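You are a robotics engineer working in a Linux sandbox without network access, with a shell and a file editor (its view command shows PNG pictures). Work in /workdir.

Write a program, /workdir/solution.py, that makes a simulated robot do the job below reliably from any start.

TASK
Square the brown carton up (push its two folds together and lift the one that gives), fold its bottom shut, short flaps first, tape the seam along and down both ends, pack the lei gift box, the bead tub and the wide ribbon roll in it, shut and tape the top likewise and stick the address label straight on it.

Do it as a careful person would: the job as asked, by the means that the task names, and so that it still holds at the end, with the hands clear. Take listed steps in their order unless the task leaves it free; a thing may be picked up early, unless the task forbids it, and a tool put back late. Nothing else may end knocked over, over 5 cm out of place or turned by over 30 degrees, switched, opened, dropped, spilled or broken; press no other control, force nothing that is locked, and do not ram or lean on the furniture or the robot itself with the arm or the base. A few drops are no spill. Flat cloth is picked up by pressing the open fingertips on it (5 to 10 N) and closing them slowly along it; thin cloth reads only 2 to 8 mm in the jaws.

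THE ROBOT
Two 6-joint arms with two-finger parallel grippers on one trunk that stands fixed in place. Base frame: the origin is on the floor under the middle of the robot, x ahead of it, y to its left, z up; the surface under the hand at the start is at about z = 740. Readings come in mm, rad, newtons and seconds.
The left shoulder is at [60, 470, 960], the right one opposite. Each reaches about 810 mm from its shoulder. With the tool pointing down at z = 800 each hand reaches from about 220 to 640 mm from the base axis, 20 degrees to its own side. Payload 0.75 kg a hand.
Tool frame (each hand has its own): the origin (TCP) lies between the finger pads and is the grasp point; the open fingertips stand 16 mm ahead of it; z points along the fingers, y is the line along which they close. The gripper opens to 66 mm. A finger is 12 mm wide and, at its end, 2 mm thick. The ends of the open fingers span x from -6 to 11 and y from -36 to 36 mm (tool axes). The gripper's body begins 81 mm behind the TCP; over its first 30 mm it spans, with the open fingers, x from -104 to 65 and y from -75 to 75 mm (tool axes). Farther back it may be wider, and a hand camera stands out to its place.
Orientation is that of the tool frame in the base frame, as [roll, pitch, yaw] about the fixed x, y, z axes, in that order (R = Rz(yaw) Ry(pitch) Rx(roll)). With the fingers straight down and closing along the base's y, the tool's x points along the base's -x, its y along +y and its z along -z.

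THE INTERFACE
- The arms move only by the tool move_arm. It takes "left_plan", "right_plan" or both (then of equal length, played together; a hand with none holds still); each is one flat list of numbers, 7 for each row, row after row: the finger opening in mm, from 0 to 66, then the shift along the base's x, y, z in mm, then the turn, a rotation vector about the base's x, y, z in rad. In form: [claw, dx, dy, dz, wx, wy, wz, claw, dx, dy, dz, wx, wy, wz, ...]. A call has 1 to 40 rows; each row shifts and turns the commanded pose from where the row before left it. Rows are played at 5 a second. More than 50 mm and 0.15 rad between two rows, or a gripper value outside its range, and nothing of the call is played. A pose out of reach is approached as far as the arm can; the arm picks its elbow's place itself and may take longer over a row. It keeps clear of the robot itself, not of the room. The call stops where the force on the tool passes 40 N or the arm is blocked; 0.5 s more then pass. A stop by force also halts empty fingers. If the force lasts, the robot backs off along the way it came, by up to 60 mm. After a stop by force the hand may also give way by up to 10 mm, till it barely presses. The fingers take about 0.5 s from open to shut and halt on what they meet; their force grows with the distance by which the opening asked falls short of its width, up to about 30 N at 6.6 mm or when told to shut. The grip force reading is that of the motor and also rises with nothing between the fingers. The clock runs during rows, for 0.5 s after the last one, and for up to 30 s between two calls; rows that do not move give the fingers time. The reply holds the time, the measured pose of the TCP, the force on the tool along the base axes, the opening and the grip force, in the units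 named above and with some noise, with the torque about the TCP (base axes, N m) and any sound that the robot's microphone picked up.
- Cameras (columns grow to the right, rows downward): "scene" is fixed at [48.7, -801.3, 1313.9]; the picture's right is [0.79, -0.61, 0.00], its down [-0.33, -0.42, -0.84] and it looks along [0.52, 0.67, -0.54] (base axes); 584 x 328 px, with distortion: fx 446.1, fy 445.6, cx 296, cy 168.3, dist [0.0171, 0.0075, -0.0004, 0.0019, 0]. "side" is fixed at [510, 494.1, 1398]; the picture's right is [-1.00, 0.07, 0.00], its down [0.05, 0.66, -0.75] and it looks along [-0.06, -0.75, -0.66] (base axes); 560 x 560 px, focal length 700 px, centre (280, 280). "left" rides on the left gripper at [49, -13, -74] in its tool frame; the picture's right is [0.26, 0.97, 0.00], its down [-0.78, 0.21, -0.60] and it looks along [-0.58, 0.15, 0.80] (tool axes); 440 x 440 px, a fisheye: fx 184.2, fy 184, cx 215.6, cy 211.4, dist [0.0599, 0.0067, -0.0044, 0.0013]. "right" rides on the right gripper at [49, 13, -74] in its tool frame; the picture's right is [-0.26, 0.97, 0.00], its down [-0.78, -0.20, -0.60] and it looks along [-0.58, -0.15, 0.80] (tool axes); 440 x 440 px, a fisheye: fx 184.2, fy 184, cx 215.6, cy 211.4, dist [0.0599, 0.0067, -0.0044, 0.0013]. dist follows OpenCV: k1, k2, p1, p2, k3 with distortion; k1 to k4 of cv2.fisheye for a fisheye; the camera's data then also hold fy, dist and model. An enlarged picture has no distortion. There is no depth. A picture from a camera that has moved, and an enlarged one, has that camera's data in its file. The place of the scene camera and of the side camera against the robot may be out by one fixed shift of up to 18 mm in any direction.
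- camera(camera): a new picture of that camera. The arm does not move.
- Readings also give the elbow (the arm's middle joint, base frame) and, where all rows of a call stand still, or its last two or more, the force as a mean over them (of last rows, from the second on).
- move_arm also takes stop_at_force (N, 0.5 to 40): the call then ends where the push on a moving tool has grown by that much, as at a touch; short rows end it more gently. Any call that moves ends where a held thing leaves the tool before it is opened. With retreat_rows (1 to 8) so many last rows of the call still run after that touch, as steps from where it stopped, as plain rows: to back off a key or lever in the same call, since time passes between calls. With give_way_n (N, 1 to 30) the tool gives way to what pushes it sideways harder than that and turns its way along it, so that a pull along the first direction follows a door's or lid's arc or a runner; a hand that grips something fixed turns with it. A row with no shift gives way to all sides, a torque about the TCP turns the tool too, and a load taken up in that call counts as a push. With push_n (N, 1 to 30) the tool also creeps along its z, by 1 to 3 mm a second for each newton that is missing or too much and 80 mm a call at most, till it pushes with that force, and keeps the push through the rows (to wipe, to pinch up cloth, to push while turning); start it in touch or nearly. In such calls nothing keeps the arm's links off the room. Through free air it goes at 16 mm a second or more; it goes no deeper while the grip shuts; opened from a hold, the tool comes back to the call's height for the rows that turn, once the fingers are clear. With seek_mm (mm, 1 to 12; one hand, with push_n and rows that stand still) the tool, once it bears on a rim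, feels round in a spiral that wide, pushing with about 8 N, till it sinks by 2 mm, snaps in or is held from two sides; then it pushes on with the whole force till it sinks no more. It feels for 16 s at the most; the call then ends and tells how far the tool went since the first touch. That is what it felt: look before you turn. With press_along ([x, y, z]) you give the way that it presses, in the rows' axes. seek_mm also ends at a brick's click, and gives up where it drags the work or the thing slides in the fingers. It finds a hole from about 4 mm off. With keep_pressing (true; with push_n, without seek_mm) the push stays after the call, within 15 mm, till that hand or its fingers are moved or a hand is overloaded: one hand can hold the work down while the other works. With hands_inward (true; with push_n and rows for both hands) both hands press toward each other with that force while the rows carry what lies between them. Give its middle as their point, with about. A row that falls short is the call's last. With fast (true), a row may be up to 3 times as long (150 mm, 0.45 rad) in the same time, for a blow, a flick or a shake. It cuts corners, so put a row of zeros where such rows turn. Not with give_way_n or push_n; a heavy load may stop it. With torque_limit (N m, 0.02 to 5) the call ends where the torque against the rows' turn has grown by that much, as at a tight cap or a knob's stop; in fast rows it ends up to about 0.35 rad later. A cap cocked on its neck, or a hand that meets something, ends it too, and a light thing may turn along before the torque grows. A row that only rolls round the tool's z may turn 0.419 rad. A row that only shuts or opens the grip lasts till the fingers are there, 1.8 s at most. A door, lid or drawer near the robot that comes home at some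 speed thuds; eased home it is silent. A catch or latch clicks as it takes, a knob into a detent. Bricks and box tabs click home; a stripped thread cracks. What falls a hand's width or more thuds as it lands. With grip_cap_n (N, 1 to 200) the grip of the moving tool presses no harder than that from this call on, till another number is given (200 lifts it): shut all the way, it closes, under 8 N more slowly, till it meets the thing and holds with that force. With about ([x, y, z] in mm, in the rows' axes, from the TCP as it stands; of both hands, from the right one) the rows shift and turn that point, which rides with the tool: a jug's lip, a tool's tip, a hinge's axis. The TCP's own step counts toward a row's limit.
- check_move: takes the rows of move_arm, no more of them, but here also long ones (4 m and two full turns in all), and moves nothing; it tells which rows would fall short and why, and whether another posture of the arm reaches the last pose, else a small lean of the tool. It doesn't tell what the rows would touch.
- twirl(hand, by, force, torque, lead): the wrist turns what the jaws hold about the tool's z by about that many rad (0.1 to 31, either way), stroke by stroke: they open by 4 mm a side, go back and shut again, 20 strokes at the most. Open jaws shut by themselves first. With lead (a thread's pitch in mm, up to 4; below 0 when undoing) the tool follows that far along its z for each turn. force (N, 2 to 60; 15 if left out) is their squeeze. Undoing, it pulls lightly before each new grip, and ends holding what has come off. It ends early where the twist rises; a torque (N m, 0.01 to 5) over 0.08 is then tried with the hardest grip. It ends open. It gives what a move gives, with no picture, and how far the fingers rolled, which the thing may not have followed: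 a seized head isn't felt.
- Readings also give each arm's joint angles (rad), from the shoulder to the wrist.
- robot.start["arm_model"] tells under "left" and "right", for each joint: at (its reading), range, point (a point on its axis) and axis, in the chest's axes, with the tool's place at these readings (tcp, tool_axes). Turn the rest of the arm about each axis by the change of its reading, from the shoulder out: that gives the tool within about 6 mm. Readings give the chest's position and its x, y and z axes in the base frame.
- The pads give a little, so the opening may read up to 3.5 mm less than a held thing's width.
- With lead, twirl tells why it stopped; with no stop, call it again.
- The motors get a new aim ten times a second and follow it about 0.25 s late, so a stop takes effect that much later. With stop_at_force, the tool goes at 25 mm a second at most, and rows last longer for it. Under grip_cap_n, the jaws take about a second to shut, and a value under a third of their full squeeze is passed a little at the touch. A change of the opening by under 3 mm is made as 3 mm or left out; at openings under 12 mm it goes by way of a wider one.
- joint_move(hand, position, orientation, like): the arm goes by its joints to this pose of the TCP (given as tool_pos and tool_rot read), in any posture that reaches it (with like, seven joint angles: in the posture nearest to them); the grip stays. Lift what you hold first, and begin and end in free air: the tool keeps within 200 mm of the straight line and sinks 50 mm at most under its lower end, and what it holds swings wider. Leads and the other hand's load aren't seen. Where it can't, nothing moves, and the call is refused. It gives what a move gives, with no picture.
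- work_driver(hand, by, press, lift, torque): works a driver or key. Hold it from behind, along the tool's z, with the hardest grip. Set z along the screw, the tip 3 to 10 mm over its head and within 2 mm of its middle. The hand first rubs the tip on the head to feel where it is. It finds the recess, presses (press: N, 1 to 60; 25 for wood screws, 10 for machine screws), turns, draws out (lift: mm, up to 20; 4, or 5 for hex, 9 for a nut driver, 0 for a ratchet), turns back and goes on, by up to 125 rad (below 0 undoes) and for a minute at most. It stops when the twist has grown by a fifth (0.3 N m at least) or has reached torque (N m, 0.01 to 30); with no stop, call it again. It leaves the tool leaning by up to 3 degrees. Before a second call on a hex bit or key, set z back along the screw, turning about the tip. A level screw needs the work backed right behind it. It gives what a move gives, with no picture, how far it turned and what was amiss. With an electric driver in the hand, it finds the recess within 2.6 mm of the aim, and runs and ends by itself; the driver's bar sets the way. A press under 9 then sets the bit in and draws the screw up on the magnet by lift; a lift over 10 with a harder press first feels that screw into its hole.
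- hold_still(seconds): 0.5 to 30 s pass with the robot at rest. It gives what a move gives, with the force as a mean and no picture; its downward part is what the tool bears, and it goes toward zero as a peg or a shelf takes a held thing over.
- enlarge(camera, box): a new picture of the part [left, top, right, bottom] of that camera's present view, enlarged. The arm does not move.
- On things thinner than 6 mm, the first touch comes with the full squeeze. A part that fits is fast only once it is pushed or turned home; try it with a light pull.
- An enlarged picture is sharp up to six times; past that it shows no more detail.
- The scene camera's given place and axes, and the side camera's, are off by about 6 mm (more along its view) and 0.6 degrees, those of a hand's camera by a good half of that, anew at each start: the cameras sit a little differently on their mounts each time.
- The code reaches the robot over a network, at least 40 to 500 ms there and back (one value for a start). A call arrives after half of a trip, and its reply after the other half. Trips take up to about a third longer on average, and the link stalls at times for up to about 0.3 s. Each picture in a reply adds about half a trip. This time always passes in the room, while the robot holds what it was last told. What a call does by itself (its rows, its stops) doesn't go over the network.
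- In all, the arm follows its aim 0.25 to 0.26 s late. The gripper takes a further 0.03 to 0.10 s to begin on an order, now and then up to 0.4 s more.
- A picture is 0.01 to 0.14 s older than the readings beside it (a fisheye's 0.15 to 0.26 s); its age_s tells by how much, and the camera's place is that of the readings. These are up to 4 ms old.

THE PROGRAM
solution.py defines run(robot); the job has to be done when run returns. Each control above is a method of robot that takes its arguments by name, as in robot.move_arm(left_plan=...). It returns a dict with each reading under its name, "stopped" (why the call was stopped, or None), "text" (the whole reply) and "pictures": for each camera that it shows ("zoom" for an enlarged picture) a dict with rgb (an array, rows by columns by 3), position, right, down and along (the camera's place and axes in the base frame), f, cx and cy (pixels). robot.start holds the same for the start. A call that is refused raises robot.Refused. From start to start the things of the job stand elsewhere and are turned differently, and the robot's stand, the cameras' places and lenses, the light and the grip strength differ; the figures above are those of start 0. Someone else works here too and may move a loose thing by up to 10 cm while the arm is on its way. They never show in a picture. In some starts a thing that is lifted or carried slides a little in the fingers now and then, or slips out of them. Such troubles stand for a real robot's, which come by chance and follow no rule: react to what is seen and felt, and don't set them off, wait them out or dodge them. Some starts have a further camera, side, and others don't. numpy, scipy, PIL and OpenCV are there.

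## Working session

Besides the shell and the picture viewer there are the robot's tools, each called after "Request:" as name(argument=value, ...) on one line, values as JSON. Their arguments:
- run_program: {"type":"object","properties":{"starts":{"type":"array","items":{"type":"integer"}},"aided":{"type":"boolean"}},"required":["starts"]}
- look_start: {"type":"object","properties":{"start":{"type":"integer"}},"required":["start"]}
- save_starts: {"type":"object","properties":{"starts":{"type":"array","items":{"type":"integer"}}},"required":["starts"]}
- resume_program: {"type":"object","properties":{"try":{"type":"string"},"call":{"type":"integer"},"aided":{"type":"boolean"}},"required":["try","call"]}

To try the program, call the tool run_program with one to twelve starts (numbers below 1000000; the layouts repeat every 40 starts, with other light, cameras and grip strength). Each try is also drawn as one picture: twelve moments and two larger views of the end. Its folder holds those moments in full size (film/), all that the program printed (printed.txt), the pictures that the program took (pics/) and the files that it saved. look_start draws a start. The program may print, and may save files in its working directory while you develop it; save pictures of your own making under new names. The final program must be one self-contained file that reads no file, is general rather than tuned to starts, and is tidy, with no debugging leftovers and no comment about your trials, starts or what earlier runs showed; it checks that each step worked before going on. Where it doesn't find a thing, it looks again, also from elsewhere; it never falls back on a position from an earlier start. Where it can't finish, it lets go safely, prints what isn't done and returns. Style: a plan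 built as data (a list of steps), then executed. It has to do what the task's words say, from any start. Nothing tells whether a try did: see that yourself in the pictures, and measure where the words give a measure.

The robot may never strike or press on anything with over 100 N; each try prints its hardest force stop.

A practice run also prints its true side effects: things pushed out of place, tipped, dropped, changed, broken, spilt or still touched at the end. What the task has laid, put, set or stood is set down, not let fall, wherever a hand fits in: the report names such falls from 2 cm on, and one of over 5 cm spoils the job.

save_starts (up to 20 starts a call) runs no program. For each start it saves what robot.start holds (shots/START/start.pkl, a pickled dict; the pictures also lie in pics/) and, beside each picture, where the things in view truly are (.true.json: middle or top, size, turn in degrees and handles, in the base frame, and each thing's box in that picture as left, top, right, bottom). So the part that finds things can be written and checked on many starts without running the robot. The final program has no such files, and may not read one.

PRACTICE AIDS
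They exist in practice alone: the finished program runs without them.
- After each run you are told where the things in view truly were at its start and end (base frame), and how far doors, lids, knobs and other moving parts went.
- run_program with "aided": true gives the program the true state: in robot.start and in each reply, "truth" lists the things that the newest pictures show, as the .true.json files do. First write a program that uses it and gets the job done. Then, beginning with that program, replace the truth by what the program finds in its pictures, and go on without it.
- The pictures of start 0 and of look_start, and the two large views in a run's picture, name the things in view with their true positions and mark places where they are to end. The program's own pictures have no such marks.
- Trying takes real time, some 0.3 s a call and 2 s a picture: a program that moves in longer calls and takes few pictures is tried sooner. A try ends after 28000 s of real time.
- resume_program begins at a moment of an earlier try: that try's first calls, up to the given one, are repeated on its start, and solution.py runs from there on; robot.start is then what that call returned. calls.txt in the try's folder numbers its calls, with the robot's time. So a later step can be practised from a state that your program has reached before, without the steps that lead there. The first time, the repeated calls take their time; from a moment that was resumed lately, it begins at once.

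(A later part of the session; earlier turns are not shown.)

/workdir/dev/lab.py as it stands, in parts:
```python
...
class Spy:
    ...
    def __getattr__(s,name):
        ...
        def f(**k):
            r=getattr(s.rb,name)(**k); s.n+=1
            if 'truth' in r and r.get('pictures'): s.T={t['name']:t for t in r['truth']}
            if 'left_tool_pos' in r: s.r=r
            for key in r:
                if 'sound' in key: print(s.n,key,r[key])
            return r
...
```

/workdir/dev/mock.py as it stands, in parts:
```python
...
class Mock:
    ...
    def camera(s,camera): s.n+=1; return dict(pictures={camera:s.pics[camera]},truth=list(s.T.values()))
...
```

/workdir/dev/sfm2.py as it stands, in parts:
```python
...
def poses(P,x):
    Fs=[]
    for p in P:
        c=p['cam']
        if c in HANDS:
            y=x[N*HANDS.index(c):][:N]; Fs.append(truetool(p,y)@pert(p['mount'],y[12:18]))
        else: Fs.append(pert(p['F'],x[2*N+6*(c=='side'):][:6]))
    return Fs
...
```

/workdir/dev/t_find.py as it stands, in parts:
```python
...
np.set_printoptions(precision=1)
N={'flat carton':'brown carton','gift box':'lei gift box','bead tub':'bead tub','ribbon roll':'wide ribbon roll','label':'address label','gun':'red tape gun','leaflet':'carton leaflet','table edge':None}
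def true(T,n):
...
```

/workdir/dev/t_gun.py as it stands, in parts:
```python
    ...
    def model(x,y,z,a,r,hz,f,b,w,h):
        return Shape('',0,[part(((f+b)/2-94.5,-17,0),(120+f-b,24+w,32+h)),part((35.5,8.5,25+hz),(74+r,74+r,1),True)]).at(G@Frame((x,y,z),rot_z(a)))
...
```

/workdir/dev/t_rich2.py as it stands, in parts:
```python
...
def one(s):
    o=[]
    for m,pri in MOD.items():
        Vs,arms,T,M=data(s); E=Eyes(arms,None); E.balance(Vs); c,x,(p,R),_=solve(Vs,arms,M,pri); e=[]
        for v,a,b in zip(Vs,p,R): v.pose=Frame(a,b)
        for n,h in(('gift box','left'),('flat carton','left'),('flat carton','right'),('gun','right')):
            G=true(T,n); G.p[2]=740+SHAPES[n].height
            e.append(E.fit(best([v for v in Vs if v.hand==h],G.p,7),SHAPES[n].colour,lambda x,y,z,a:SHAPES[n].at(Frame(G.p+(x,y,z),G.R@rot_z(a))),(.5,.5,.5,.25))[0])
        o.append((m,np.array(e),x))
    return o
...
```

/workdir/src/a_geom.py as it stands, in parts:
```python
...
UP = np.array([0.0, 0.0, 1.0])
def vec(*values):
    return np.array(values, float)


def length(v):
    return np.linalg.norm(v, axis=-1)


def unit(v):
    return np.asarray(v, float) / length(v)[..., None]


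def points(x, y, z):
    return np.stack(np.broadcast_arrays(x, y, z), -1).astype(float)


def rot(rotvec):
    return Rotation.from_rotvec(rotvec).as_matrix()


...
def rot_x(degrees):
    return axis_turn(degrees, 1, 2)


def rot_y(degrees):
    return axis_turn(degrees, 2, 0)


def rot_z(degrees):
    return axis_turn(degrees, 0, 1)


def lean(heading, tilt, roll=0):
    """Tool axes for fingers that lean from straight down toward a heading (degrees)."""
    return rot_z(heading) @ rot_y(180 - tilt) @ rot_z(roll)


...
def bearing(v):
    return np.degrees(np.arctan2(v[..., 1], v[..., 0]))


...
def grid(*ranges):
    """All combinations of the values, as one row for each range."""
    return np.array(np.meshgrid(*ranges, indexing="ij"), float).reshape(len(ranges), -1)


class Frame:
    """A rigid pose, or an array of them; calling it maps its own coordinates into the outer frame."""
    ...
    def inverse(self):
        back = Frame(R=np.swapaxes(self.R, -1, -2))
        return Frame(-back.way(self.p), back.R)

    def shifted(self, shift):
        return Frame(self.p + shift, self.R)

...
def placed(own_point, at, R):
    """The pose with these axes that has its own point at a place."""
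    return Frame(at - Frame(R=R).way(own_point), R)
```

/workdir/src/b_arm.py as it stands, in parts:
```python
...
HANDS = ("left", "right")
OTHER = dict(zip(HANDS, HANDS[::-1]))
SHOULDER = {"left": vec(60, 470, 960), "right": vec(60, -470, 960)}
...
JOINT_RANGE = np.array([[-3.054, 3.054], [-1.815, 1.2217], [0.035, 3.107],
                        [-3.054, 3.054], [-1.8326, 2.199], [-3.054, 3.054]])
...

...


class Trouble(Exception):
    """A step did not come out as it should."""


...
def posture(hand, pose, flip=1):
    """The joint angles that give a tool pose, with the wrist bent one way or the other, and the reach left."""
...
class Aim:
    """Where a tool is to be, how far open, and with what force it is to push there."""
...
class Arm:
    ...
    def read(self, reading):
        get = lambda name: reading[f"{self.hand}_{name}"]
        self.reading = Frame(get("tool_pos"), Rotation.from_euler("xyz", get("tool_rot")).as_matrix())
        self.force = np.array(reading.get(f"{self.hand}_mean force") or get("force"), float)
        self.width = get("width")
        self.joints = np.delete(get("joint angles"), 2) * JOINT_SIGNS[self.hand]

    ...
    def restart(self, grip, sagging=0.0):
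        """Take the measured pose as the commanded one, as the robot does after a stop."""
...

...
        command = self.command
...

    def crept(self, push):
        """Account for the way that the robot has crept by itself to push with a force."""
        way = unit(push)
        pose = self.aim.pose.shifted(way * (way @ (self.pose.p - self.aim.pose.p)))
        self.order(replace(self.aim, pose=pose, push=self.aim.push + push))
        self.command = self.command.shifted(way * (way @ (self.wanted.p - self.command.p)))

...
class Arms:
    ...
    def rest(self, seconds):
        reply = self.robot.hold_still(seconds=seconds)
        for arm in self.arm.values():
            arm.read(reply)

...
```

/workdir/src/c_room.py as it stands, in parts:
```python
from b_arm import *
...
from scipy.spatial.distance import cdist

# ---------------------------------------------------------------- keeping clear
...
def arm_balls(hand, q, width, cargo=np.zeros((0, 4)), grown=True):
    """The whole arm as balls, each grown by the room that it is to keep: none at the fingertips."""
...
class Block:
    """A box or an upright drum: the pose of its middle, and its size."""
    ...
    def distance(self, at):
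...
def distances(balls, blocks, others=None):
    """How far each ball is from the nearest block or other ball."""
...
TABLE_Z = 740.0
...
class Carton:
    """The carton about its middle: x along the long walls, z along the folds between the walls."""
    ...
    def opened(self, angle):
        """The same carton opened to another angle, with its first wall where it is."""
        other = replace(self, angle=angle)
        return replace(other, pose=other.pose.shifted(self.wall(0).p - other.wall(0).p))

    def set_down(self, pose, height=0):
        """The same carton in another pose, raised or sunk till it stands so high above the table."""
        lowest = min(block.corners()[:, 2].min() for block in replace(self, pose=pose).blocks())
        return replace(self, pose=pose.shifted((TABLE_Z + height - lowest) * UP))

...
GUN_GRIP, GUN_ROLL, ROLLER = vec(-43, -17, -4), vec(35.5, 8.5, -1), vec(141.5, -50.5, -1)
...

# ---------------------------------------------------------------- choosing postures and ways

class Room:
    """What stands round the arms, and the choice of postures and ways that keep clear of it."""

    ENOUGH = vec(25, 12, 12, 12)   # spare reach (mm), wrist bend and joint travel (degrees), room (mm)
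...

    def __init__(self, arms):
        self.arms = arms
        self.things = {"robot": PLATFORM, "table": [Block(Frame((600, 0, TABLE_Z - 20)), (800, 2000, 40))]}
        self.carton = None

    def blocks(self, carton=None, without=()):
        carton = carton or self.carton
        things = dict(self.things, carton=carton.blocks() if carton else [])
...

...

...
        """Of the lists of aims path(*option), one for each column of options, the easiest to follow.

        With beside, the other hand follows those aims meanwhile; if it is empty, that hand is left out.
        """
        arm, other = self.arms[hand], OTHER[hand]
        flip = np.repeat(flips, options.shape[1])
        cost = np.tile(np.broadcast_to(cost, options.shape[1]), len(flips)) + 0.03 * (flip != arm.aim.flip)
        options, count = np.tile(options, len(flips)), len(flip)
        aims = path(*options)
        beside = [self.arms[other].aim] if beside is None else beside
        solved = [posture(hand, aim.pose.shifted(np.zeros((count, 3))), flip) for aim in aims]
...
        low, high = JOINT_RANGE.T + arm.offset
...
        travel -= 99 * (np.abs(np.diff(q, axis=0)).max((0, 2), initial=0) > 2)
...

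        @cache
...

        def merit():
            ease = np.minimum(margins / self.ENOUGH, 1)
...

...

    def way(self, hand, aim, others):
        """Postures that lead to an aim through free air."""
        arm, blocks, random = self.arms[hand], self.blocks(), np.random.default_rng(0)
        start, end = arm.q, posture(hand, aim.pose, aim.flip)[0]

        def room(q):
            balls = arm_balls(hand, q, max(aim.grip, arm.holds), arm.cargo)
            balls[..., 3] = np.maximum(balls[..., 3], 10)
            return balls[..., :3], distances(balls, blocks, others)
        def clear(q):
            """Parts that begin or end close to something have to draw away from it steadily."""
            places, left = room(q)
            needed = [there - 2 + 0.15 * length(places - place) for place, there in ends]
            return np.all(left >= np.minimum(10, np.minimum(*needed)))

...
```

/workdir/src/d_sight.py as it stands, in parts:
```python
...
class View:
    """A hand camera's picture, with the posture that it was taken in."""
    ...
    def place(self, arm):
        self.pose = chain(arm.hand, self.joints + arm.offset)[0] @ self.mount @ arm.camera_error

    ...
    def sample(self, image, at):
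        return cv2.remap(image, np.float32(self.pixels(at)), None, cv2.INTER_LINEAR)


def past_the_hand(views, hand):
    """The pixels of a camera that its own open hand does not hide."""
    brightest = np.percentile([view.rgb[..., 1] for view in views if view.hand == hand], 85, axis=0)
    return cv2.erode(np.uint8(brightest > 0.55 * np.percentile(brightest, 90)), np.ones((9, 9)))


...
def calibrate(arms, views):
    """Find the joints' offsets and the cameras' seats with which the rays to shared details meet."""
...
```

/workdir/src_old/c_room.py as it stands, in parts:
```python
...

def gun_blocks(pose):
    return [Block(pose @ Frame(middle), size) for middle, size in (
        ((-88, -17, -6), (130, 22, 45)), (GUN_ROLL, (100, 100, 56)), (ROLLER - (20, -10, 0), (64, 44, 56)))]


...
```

```bash
cd /workdir && cp -r src src_old && python3 - <<'E'
s=open('src/c_room.py').read()
s=s.replace(s[s.index("def gun_blocks"):s.index("# ---------------------------------------------------------------- choosing")],"")
s=s.replace('''    ENOUGH = vec(25, 12, 12, 12)   # spare reach (mm), wrist bend and joint travel (degrees), room (mm)
''','''    ENOUGH = vec(25, 12, 12, 12)   # spare reach (mm), wrist bend and joint travel (degrees), room (mm)
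    least = -5                     # the smallest of these margins that will do
    tightest = 0                   # the smallest that has come up in a plan
''')
old=s[s.index("    def choose("):s.index("    def way(")]
new='''    def allow(self, margin, what):
        self.tightest = min(self.tightest, margin)
        if margin < self.least:
            raise Trouble(f"the {what} has no room")

    def choose(self, hand, path, options, cost=0, beside=None, without=(), flips=(1, -1)):
        """Of the lists of aims path(*option), one for each column of options, the easiest to follow.

        With beside, the other hand follows those aims meanwhile; if it is empty, that hand is left out.
        """
        arm, other = self.arms[hand], OTHER[hand]
        flip = np.repeat(flips, options.shape[1])
        cost = np.tile(np.broadcast_to(cost, options.shape[1]), len(flips)) + 0.03 * (flip != arm.aim.flip)
        options, count = np.tile(options, len(flips)), len(flip)
        aims = path(*options)
        beside = [self.arms[other].aim] if beside is None else beside
        solved = [posture(hand, aim.pose.shifted(np.zeros((count, 3))), flip) for aim in aims]
        q, reach = np.array([q for q, _ in solved]), np.min([spare for _, spare in solved], 0) - 8
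        low, high = JOINT_RANGE.T + arm.offset
        travel = np.degrees(np.minimum(q - low, high - q).min((0, 2))) - 6
        travel -= 99 * (np.abs(np.diff(q, axis=0)).max((0, 2), initial=0) > 2)
        margins = np.column_stack([reach, np.degrees(abs(q[..., 4]).min(0)) - 17, travel, np.full(count, 99)])

        @cache
        def around(i):
            others = self.balls(other, beside[min(i, len(beside) - 1)]) if beside else None
            return self.blocks(aims[i].carton, without), others

        def merit():
            ease = np.minimum(margins / self.ENOUGH, 1)
            return (2 * ease - ease ** 2).sum(1) - cost - 99 * (margins.min(1) < self.least)

        unseen = np.ones(count, bool)
        while unseen[best := merit().argmax()] and margins[best].min() >= self.least:
            some = np.flatnonzero(unseen)[np.argsort(-merit()[unseen], kind="stable")[:64]]
            unseen[some] = False
            for i in np.arange(-1, len(aims) - 1) % len(aims):
                some = some[margins[some].min(1) >= self.least]
                if len(some):
                    balls = arm_balls(hand, q[i, some], max(aims[i].grip, arm.holds), arm.cargo)
                    room = distances(balls, *around(i))
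                    room = np.where((balls[..., 3] < 6) & (room > 0), 99, room).min(1)
                    margins[some, 3] = np.minimum(margins[some, 3], room)
        self.margins, self.chosen = margins[best], options[:, best]
        self.allow(margins[best].min(), f"{hand} arm")
        return [replace(aim, flip=flip[best]) for aim in path(*self.chosen)]

    def best_spot(self, plan, spots, cost):
        """Of the columns of spots, the one where plan(*spot) leaves the widest margins for its cost."""
        best, top = None, -np.inf
        for i in np.argsort(cost):
            self.least, self.tightest = max(Room.least, top + cost[i] + 0.5), 8
            if self.least > self.tightest:
                break
            with suppress(Trouble):
                plan(*spots[:, i])
                best, top = spots[:, i], self.tightest - cost[i]
        self.least = Room.least
        if best is None:
            raise Trouble("there is no free place on the table")
        return best

'''
s=s.replace(old,new).replace("from scipy.spatial.distance import cdist\n","from contextlib import suppress\nfrom functools import cache\nfrom scipy.spatial.distance import cdist\n")
open('src/c_room.py','w').write(s)
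E
cat > src/e_eyes.py <<'E'
from d_sight import *

# ---------------------------------------------------------------- finding things

LABEL = (114, 76)
# Hue (degrees) and depth of the colours, against the table's.
TINTS = {"brown": (-45, 0.12), "red": (-3, 0.24), "pink": (29, 0.12), "purple": (65, 0.16), "blue": (120, 0.08)}
FACES = np.array([[0, 1, 3, 2], [4, 5, 7, 6], [0, 1, 5, 4], [2, 3, 7, 6], [0, 2, 6, 4], [1, 3, 7, 5]])
CELL = 4
TABLE_MAP = points(np.arange(140, 820, CELL)[:, None], np.arange(-900, 500, CELL), TABLE_Z)


def solid(size, middle=(0, 0, 0), round=False):
    return Block(Frame(middle), size, round)


def posed(pose, blocks):
    return [replace(block, pose=pose @ block.pose) for block in blocks]


@dataclass
class Shape:
    """A thing's colour, its middle's height over the table, the turns to try, and how well it has to fit."""
    colour: str
    height: float
    yaws: tuple
    good: float
    parts: list          # what has the colour
    blanks: list = ()    # what lies on or beside that without it
    bulk: list = ()      # what else the arms have to keep clear of

    def at(self, pose):
        return posed(pose, self.parts), posed(pose, self.blanks)


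SHAPES = {
    "carton": Shape("brown", 6, range(-180, 0, 10), 0.8, [solid((372, 251, 8))]),
    "gift box": Shape("purple", 23, range(-180, 0, 10), 0.55, [solid((125, 52, 38))]),
    "bead tub": Shape("blue", 27, [0], 0.45, [solid((48, 48, 46), round=True)], [solid((39, 39, 1), 23 * UP, True)]),
    "ribbon roll": Shape("pink", 24, [0], 0.4, [solid((52, 52, 40), round=True)], [solid((52, 52, 1), 20 * UP, True)]),
    "label": Shape("dark", 75, range(0, 360, 10), 0.55, [solid((118, 120, 75), (26, 0, -37))], [solid((*LABEL, 1))],
                   [solid((*LABEL, 1))]),
    "gun": Shape("red", 29, range(0, 360, 10), 0.7,
                 [solid((128, 19, 30), (-88.5, -17, 0)), solid((73, 73, 1), (35.5, 8.5, 26), True)], [],
                 [solid((108, 108, 56), GUN_ROLL, True), solid((64, 44, 56), ROLLER - (20, -10, 0))]),
    "table": Shape("table", 0, np.arange(-8, 8.5, 0.5), 0, [solid((16, 900, 0), (8, 0, 0))],
                   [solid((16, 900, 0), (-8, 0, 0))], [solid((800, 2000, 40), (400, 0, -20))]),
    "leaflet": Shape("paper", 0, range(-24, 25, 2), 0, [solid((24, 420, 0), (12, 0, 0))],
                     [solid((24, 420, 0), (-12, 0, 0))], [Block(Frame((70, 0, 130), rot_y(27)), (8, 440, 300))])}


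def outlines(block):
    """A block's faces as rows of points, close enough together to follow the lens."""
    if block.round:
        rims = [block.pose((rot_z(np.arange(0, 360, 18))[..., 0] + z * UP) * block.size / 2) for z in (-1, 1)]
        return rims + list(np.stack(rims + [np.roll(rim, 1, 0) for rim in rims[::-1]], 1))
    corners = block.corners()[FACES]
    return np.linspace(corners, np.roll(corners, -1, 1), 6, endpoint=False, axis=2).reshape(6, -1, 3)


def silhouettes(views, parts, blanks=()):
    faces = [(face, paint) for paint, blocks in ((1, parts), (0, blanks)) for b in blocks for face in outlines(b)]
    corners, ends = np.concatenate([face for face, _ in faces]), np.cumsum([len(face) for face, _ in faces])
    for view in views:
        mask, pixels = np.zeros(view.rgb.shape[:2], np.uint8), np.int32(view.pixels(corners) * 16)
        for (face, paint), end in zip(faces, ends):
            cv2.fillPoly(mask, [pixels[end - len(face):end]], paint, shift=4)
        yield mask


def climb(score, steps):
    """The values near zero with the best score, found by ever shorter steps."""
    best = np.zeros(len(steps))
    top, random = score(best), np.random.default_rng(0)
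    for scale in (8, 4, 4, 2, 2, 1, 1, 0.5):
        ways = np.vstack([np.eye(len(steps)), unit(random.normal(size=(5, len(steps))))]) * steps * scale
        for step in np.stack([ways, -ways], 1).reshape(-1, len(steps)):
            while step.any() and (tried := score(best + step)) > top:
                best, top = best + step, tried
    return best


class Eyes:
    """Finds the things by laying their shapes over the hand cameras' pictures, and enters them in the room."""

    def __init__(self, arms, room):
        self.arms, self.room = arms, room
        self.white, self.clear, self.poses = {}, {}, {}

    # ------------------------------------------------------------ pictures

    def snap(self, *hands):
        self.arms.rest(0.5)
        return [View(self.arms.robot.camera(camera=hand)["pictures"][hand], self.arms[hand]) for hand in hands]

    def look_at(self, at, distance, hands=HANDS, attempt=0):
        """Pictures of a place from above; each attempt takes them from another side."""
        def path(heading, tilt, roll, far):
            return [Aim(placed(points(49 - 0.2 * far, 0, far - 74), at, lean(heading, tilt, roll)), 66)]

        aims = {}
        for hand in hands:
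            swing, tilt, roll, far = grid(range(-45, 46, 15), range(0, 51, 10), (-30, 0, 30), (0.9, 1, 1.15))
            cost = abs(swing - (0, 30, -30)[attempt % 3]) / 100 + abs(tilt - 30) / 60 + abs(roll) / 150 + abs(far - 1)
            options = np.array([bearing(at - SHOULDER[hand]) + swing, tilt, roll, far * distance])
            aims[hand] = self.room.choose(hand, path, options, cost, list(aims.values()))[0]
        self.room.travel(**aims)
        return self.snap(*hands)

    def look_round(self, seed):
        """Pictures from many postures, all high above the table's near half."""
        room, views, random = self.room, [], np.random.default_rng(seed)
        room.things["unseen"] = [solid((820, 2000, 80), (600, 0, 780)), solid((400, 2000, 280), (790, 0, 870))]
        for flip in [1] * 7 + [-1] * 6 + [1] * 7:
            aims = {}
            with suppress(Trouble):
                for hand, side in zip(HANDS, (1, -1)):
                    options = random.uniform((280, 30, 870, -180, 0, -180), (520, 420, 1060, 180, 70, 180), (200, 6)).T
                    aims[hand] = room.choose(
                        hand, lambda x, y, z, *way: [Aim(Frame(points(x, side * y - 110, z), lean(*way)), 66)],
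                        options, np.arange(200) / 1e4, list(aims.values()) or None, flips=[flip])[0]
                room.travel(**aims)
                views += self.snap(*HANDS)
        del room.things["unseen"]
        return views

    # ------------------------------------------------------------ colours and shapes

    def balance(self, views):
        """Learn how each camera shows the table, and what its hand hides."""
        table = points(*grid(range(320, 600, 15), range(-600, 300, 15)), TABLE_Z)[None]
        for hand in HANDS:
            seen = np.concatenate([view.sample(view.rgb, table)[0] for view in views if view.hand == hand])
            low, high = seen.min(1), seen.max(1)
            self.white[hand] = np.median(seen[(low > 100) & (high < 250) & (low > 0.75 * high)], 0)
            self.clear[hand] = past_the_hand(views, hand)

    def tint(self, view):
        """Each pixel's colour as a complex number, which is zero for the table's, and its brightness."""
        red, green, blue = rgb = np.moveaxis(np.float32(view.rgb / self.white[view.hand]), -1, 0)
        return ((red - green) + 1j * (blue - green)) / (rgb.sum(0) + 0.05), rgb.max(0)

    def likeness(self, view, colour):
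        """For each pixel: up to 1 where it shows a colour, down to -1 where not, 0 where that is unknown."""
        tint, light = self.tint(view)
        rosy, pale = np.clip(20 * (tint.real + tint.imag), -1, 1), (abs(tint) < 0.08) & (light > 0.5)
        if colour == "dark":
            like = ((0.72 - light) * 4 - 15 * np.maximum(abs(tint) - 0.06, 0)) * self.clear[view.hand]
        elif colour == "table":
            like = (light - 1 - 0.75 * rosy) * pale
        elif colour == "paper":
            like = np.where(view.rgb.min(-1) > 245, 0.4, rosy * pale)
        elif colour == "any":
            like = (abs(tint) / 0.05 - 1) * (light > 0.5)
        else:
            hue, depth = TINTS[colour]
            tint = tint * np.exp(-1j * np.radians(hue)) / depth
            like = 2 * (tint.real - 2.5 * np.maximum(abs(tint.imag) - 0.12 * abs(tint), 0)) - 1
            like *= (light > 0.15) & ((light > 0.5) | (like > 0))
        return np.float32(np.clip(like, -1, 1))

    def mapped(self, views, colour, height):
        """How much each place on the table shows a colour."""
        seen = np.array([view.sample(self.likeness(view, colour), TABLE_MAP + height * UP) for view in views])
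        return seen.clip(-(colour not in TINTS)).sum(0) / ((seen != 0).sum(0) + len(views) / 10)

    def search(self, views, name, near=0, within=np.inf):
        """The pose in which a shape best covers its colour on a map of the table."""
        shape, found = SHAPES[name], []
        seen = self.mapped(views, shape.colour, shape.height)
        reach = max(length(block.corners()).max() for block in shape.parts) // CELL * CELL
        cells = points(*np.meshgrid(*[np.arange(-reach, reach + 1, CELL)] * 2, indexing="ij"), 0)
        for yaw in shape.yaws:
            stencil = np.zeros(cells.shape[:2])
            for weight, blocks in zip((1, -1), shape.at(Frame(R=rot_z(yaw)))):
                for block in blocks:
                    outside = block.distance(cells + (weight > 0) * block.pose.p * UP)
                    stencil += (weight - stencil) * np.clip(1 - outside / CELL, 0, 1)
            match = cv2.filter2D(seen, -1, stencil / abs(stencil).sum(), borderType=cv2.BORDER_CONSTANT)
            match -= length(TABLE_MAP - near) > within
            found.append((match.max(), TABLE_MAP.reshape(-1, 3)[match.argmax()], yaw))
        _, at, yaw = max(found, key=lambda entry: entry[0])
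        return Frame(at + shape.height * UP, rot_z(yaw))

    def fit(self, views, colour, model, steps, doubt=np.inf):
        """The values with which model(*values) best covers a colour, and how well it does so (0 to 1)."""
        likes = [self.likeness(view, colour) for view in views]

        def score(values):
            masks = silhouettes(views, *model(*values))
            cover = sum(cv2.mean(like, mask)[0] * cv2.countNonZero(mask) for like, mask in zip(likes, masks))
            return cover - 20 * np.sum((values / doubt) ** 2)

        values, right, wrong = climb(score, steps), 0, 30
        for like, mask in zip(likes, silhouettes(views, *model(*values))):
            beside = cv2.dilate(mask, np.ones((15, 15))) > mask
            right += np.sum(like[mask > 0] > 0)
            wrong += np.sum(like[mask > 0] < 0) + np.sum(like[beside] > 0)
        note("fit", views, model(*values), right / (right + wrong))
        return values, right / (right + wrong)

    # ------------------------------------------------------------ the things

    def put(self, name, pose):
        self.poses[name] = pose
        self.room.things[name] = posed(pose, [*SHAPES[name].parts, *SHAPES[name].bulk])

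    def locate(self, views, name, guess):
        """Enter a thing where it is seen near a guess; tells whether it is."""
        shape = SHAPES[name]
        pose = lambda x, y, yaw: guess @ Frame((x, y, 0), rot_z(yaw))
        values, quality = self.fit(views, shape.colour, lambda *v: shape.at(pose(*v)), (1, 1, (len(shape.yaws) > 1) / 2))
        note("locate", name, pose(*values), quality)
        if quality > shape.good:
            self.put(name, pose(*values))
        return quality > shape.good

    def survey(self):
        views = []
        for attempt in range(3):
            views += self.look_round(attempt)
            calibrate(self.arms, views)
            for arm in self.arms.arm.values():
                arm.rebase()
            if self.find_all(views):
                return
        raise Trouble("not all the things are to be seen")

    def find_all(self, views):
        for view in views:
            view.place(self.arms[view.hand])
        self.balance(views)
        for name in ("carton", "gun", "label", "gift box", "bead tub", "ribbon roll"):
            guess = self.search(views, name)
            apart = lambda view: length(view.pose.p - guess.p) + 2 * length(view.pixels(guess.p) - view.centre * (1, 0.6))
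            if not self.locate(sorted(views, key=apart)[:6], name, guess):
                return False
        flat, gift, things = self.poses["carton"], self.poses["gift box"], self.room.things
        self.put("table", self.search(views, "table", flat.p - (180, 0, 0), 130))
        self.put("leaflet", self.search(views, "leaflet", flat.p + (250, 0, 0), 170))
        toward_tub = np.sign(gift.inverse()(self.poses["bead tub"].p)[1])
        things["tray"] = posed(gift, [solid((196, 166, 12), (0, 40 * toward_tub, -17))])
        known = np.min([block.distance(TABLE_MAP) for block in self.room.blocks(without=("table",))], 0) < 70
        others = (self.mapped(views, "any", 10) > 0.5) & ~known & (self.poses["table"].inverse()(TABLE_MAP)[..., 0] > 20)
        things["others"] = [solid((rows * CELL, columns * CELL, 100), TABLE_MAP[top + rows // 2, left + columns // 2])
                            for left, top, columns, rows, area in cv2.connectedComponentsWithStats(np.uint8(others))[2][1:]
                            if area > 60]
        del things["carton"]
        carton = Carton(flat @ Frame(R=rot_x(90)), 2)
        self.room.carton = carton.set_down(carton.pose)
        return True

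    def confirm(self, name, hand):
        """A thing's pose, seen from close by. If it is not about where it was, it is sought and the step begun anew."""
        old = self.poses[name]
        if self.locate(self.snap(hand), name, old) and length(self.poses[name].p - old.p) < 30:
            return self.poses[name]
        self.seek(name, hand)
        raise Trouble(f"the {name} was not where it had been")

    def seek(self, name, hand):
        old, views = self.poses[name], []
        for attempt in range(4):
            views += self.look_at(old.p, 260 + 30 * attempt, [hand], attempt)
            guess = self.search(views, name, old.p, 150 + 80 * attempt)
            if attempt and self.locate(views, name, guess.shifted((old.p - guess.p) * UP)):
                return
        raise Trouble(f"the {name} is not to be seen")

    def see_carton(self, views):
        """The carton as some pictures show it, and how well it fits them."""
        old = self.room.carton
        lying, shut = abs(old.pose.R[2, 2]) < 0.5, (90,) * 4

        def carton(x, y, yaw, angle, *flaps):
            new = replace(old, pose=Frame(old.pose.p + (x, y, 0), rot_z(yaw) @ old.pose.R),
                          upper=tuple(np.add(old.upper, flaps)))
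            return new.opened(max(old.angle + angle, 2)) if lying else replace(new, angle=old.angle + angle)

        steps = [2, 2, 1, shut not in (old.upper, old.lower)] + [2 * (old.upper != shut and not lying)] * 4
        values, quality = self.fit(views, "brown", lambda *v: [carton(*v).blocks()], steps, [60] * 4 + [20] * 4)
        note("carton", carton(*values), quality)
        return carton(*values), quality

    def find_carton(self, hands=HANDS):
        views = []
        for attempt in range(3):
            views += self.look_at(self.room.carton.pose.p, 340, hands, attempt)
            carton, quality = self.see_carton(views)
            if quality > SHAPES["carton"].good:
                self.room.carton = carton
                return
        raise Trouble("the carton does not look as it should")

    def gun_in_hand(self, old):
        """How the gun sits in the fingers now."""
        view, = self.snap("right")
        tool = view.pose @ (view.mount @ self.arms["right"].camera_error).inverse()
        pose = lambda *v: old @ placed(GUN_GRIP, GUN_GRIP + v[:3], rot(np.radians(v[3:])))
        values, quality = self.fit([view], "red", lambda *v: SHAPES["gun"].at(tool @ pose(*v)), np.full(6, 0.4), 3)
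        note("gun", pose(*values), quality)
        if quality < SHAPES["gun"].good:
            raise Trouble("the gun is not in the hand")
        return pose(*values)
E
python3 - <<'E'
s=open('/workdir/src/b_arm.py').read()
s=s.replace('''    def crept(self, push):''','''    def rebase(self):
        """Keep the command as it is, now that the offsets are known."""
        command = self.command
        self.restart(self.aim.grip)
        self.command = command

    def crept(self, push):''')
s=s.replace('''class Trouble(Exception):''','''HOOK = [lambda *a: None]   # note(
def note(*a): return HOOK[0](*a)


class Trouble(Exception):''')
open('/workdir/src/b_arm.py','w').write(s)
E
for r in 079 094 104 105 106 107; do echo "## $r"; sed -n '5,30p' /workdir/runs/${r}_start16/solution.py | grep "j\.\(carry\|slide\|open\|push\|crease\|fold\|tape\|raise\|ferry\|pack\|park\|return\)" | cut -c1-230; done
```

```text
## 079
    j.carry(385,-205,-57); look()
    j.fold_short_flaps(128); look()
    j.fold_long_flaps(); look()
## 094
    j.push_short_flaps(); look(); j.crease_short_flaps(); look(); j.fold_long_flaps(); look()
    if ismock(x) or min(j.carton.upper)>45: j.tape(); look()
## 104
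    j.open_far_flap(); note(); truecarton(x,j,'top')
        j.ferry(n); j.pack(n)
## 105
        j.ferry(n); j.pack(n)
    j.push_short_flaps(); note(); truecarton(x,j,'top')
    j.crease_short_flaps(); note(); truecarton(x,j,'top')
    j.fold_long_flaps(); note(); truecarton(x,j,'top')
    if ismock(x): j.tape()
## 106
    truecarton(x,j,'top'); j.park('left'); j.slide(400,-195,-52); note(); truecarton(x,j,'top'); j.fold_long_flaps(); note(); truecarton(x,j,'top')
    j.tape(); note(); j.return_gun(); note(); truecarton(x,j,'top'); x.zoom('scene',(380,-190,800),110)
## 107
    truecarton(x,j,'top'); j.raise_far_flap(); note(); truecarton(x,j,'top'); j.fold_long_flaps(); note(); truecarton(x,j,'top')
    j.tape(); note(); j.return_gun(); note(); truecarton(x,j,'top'); x.zoom('scene',(380,-190,800),110)
```

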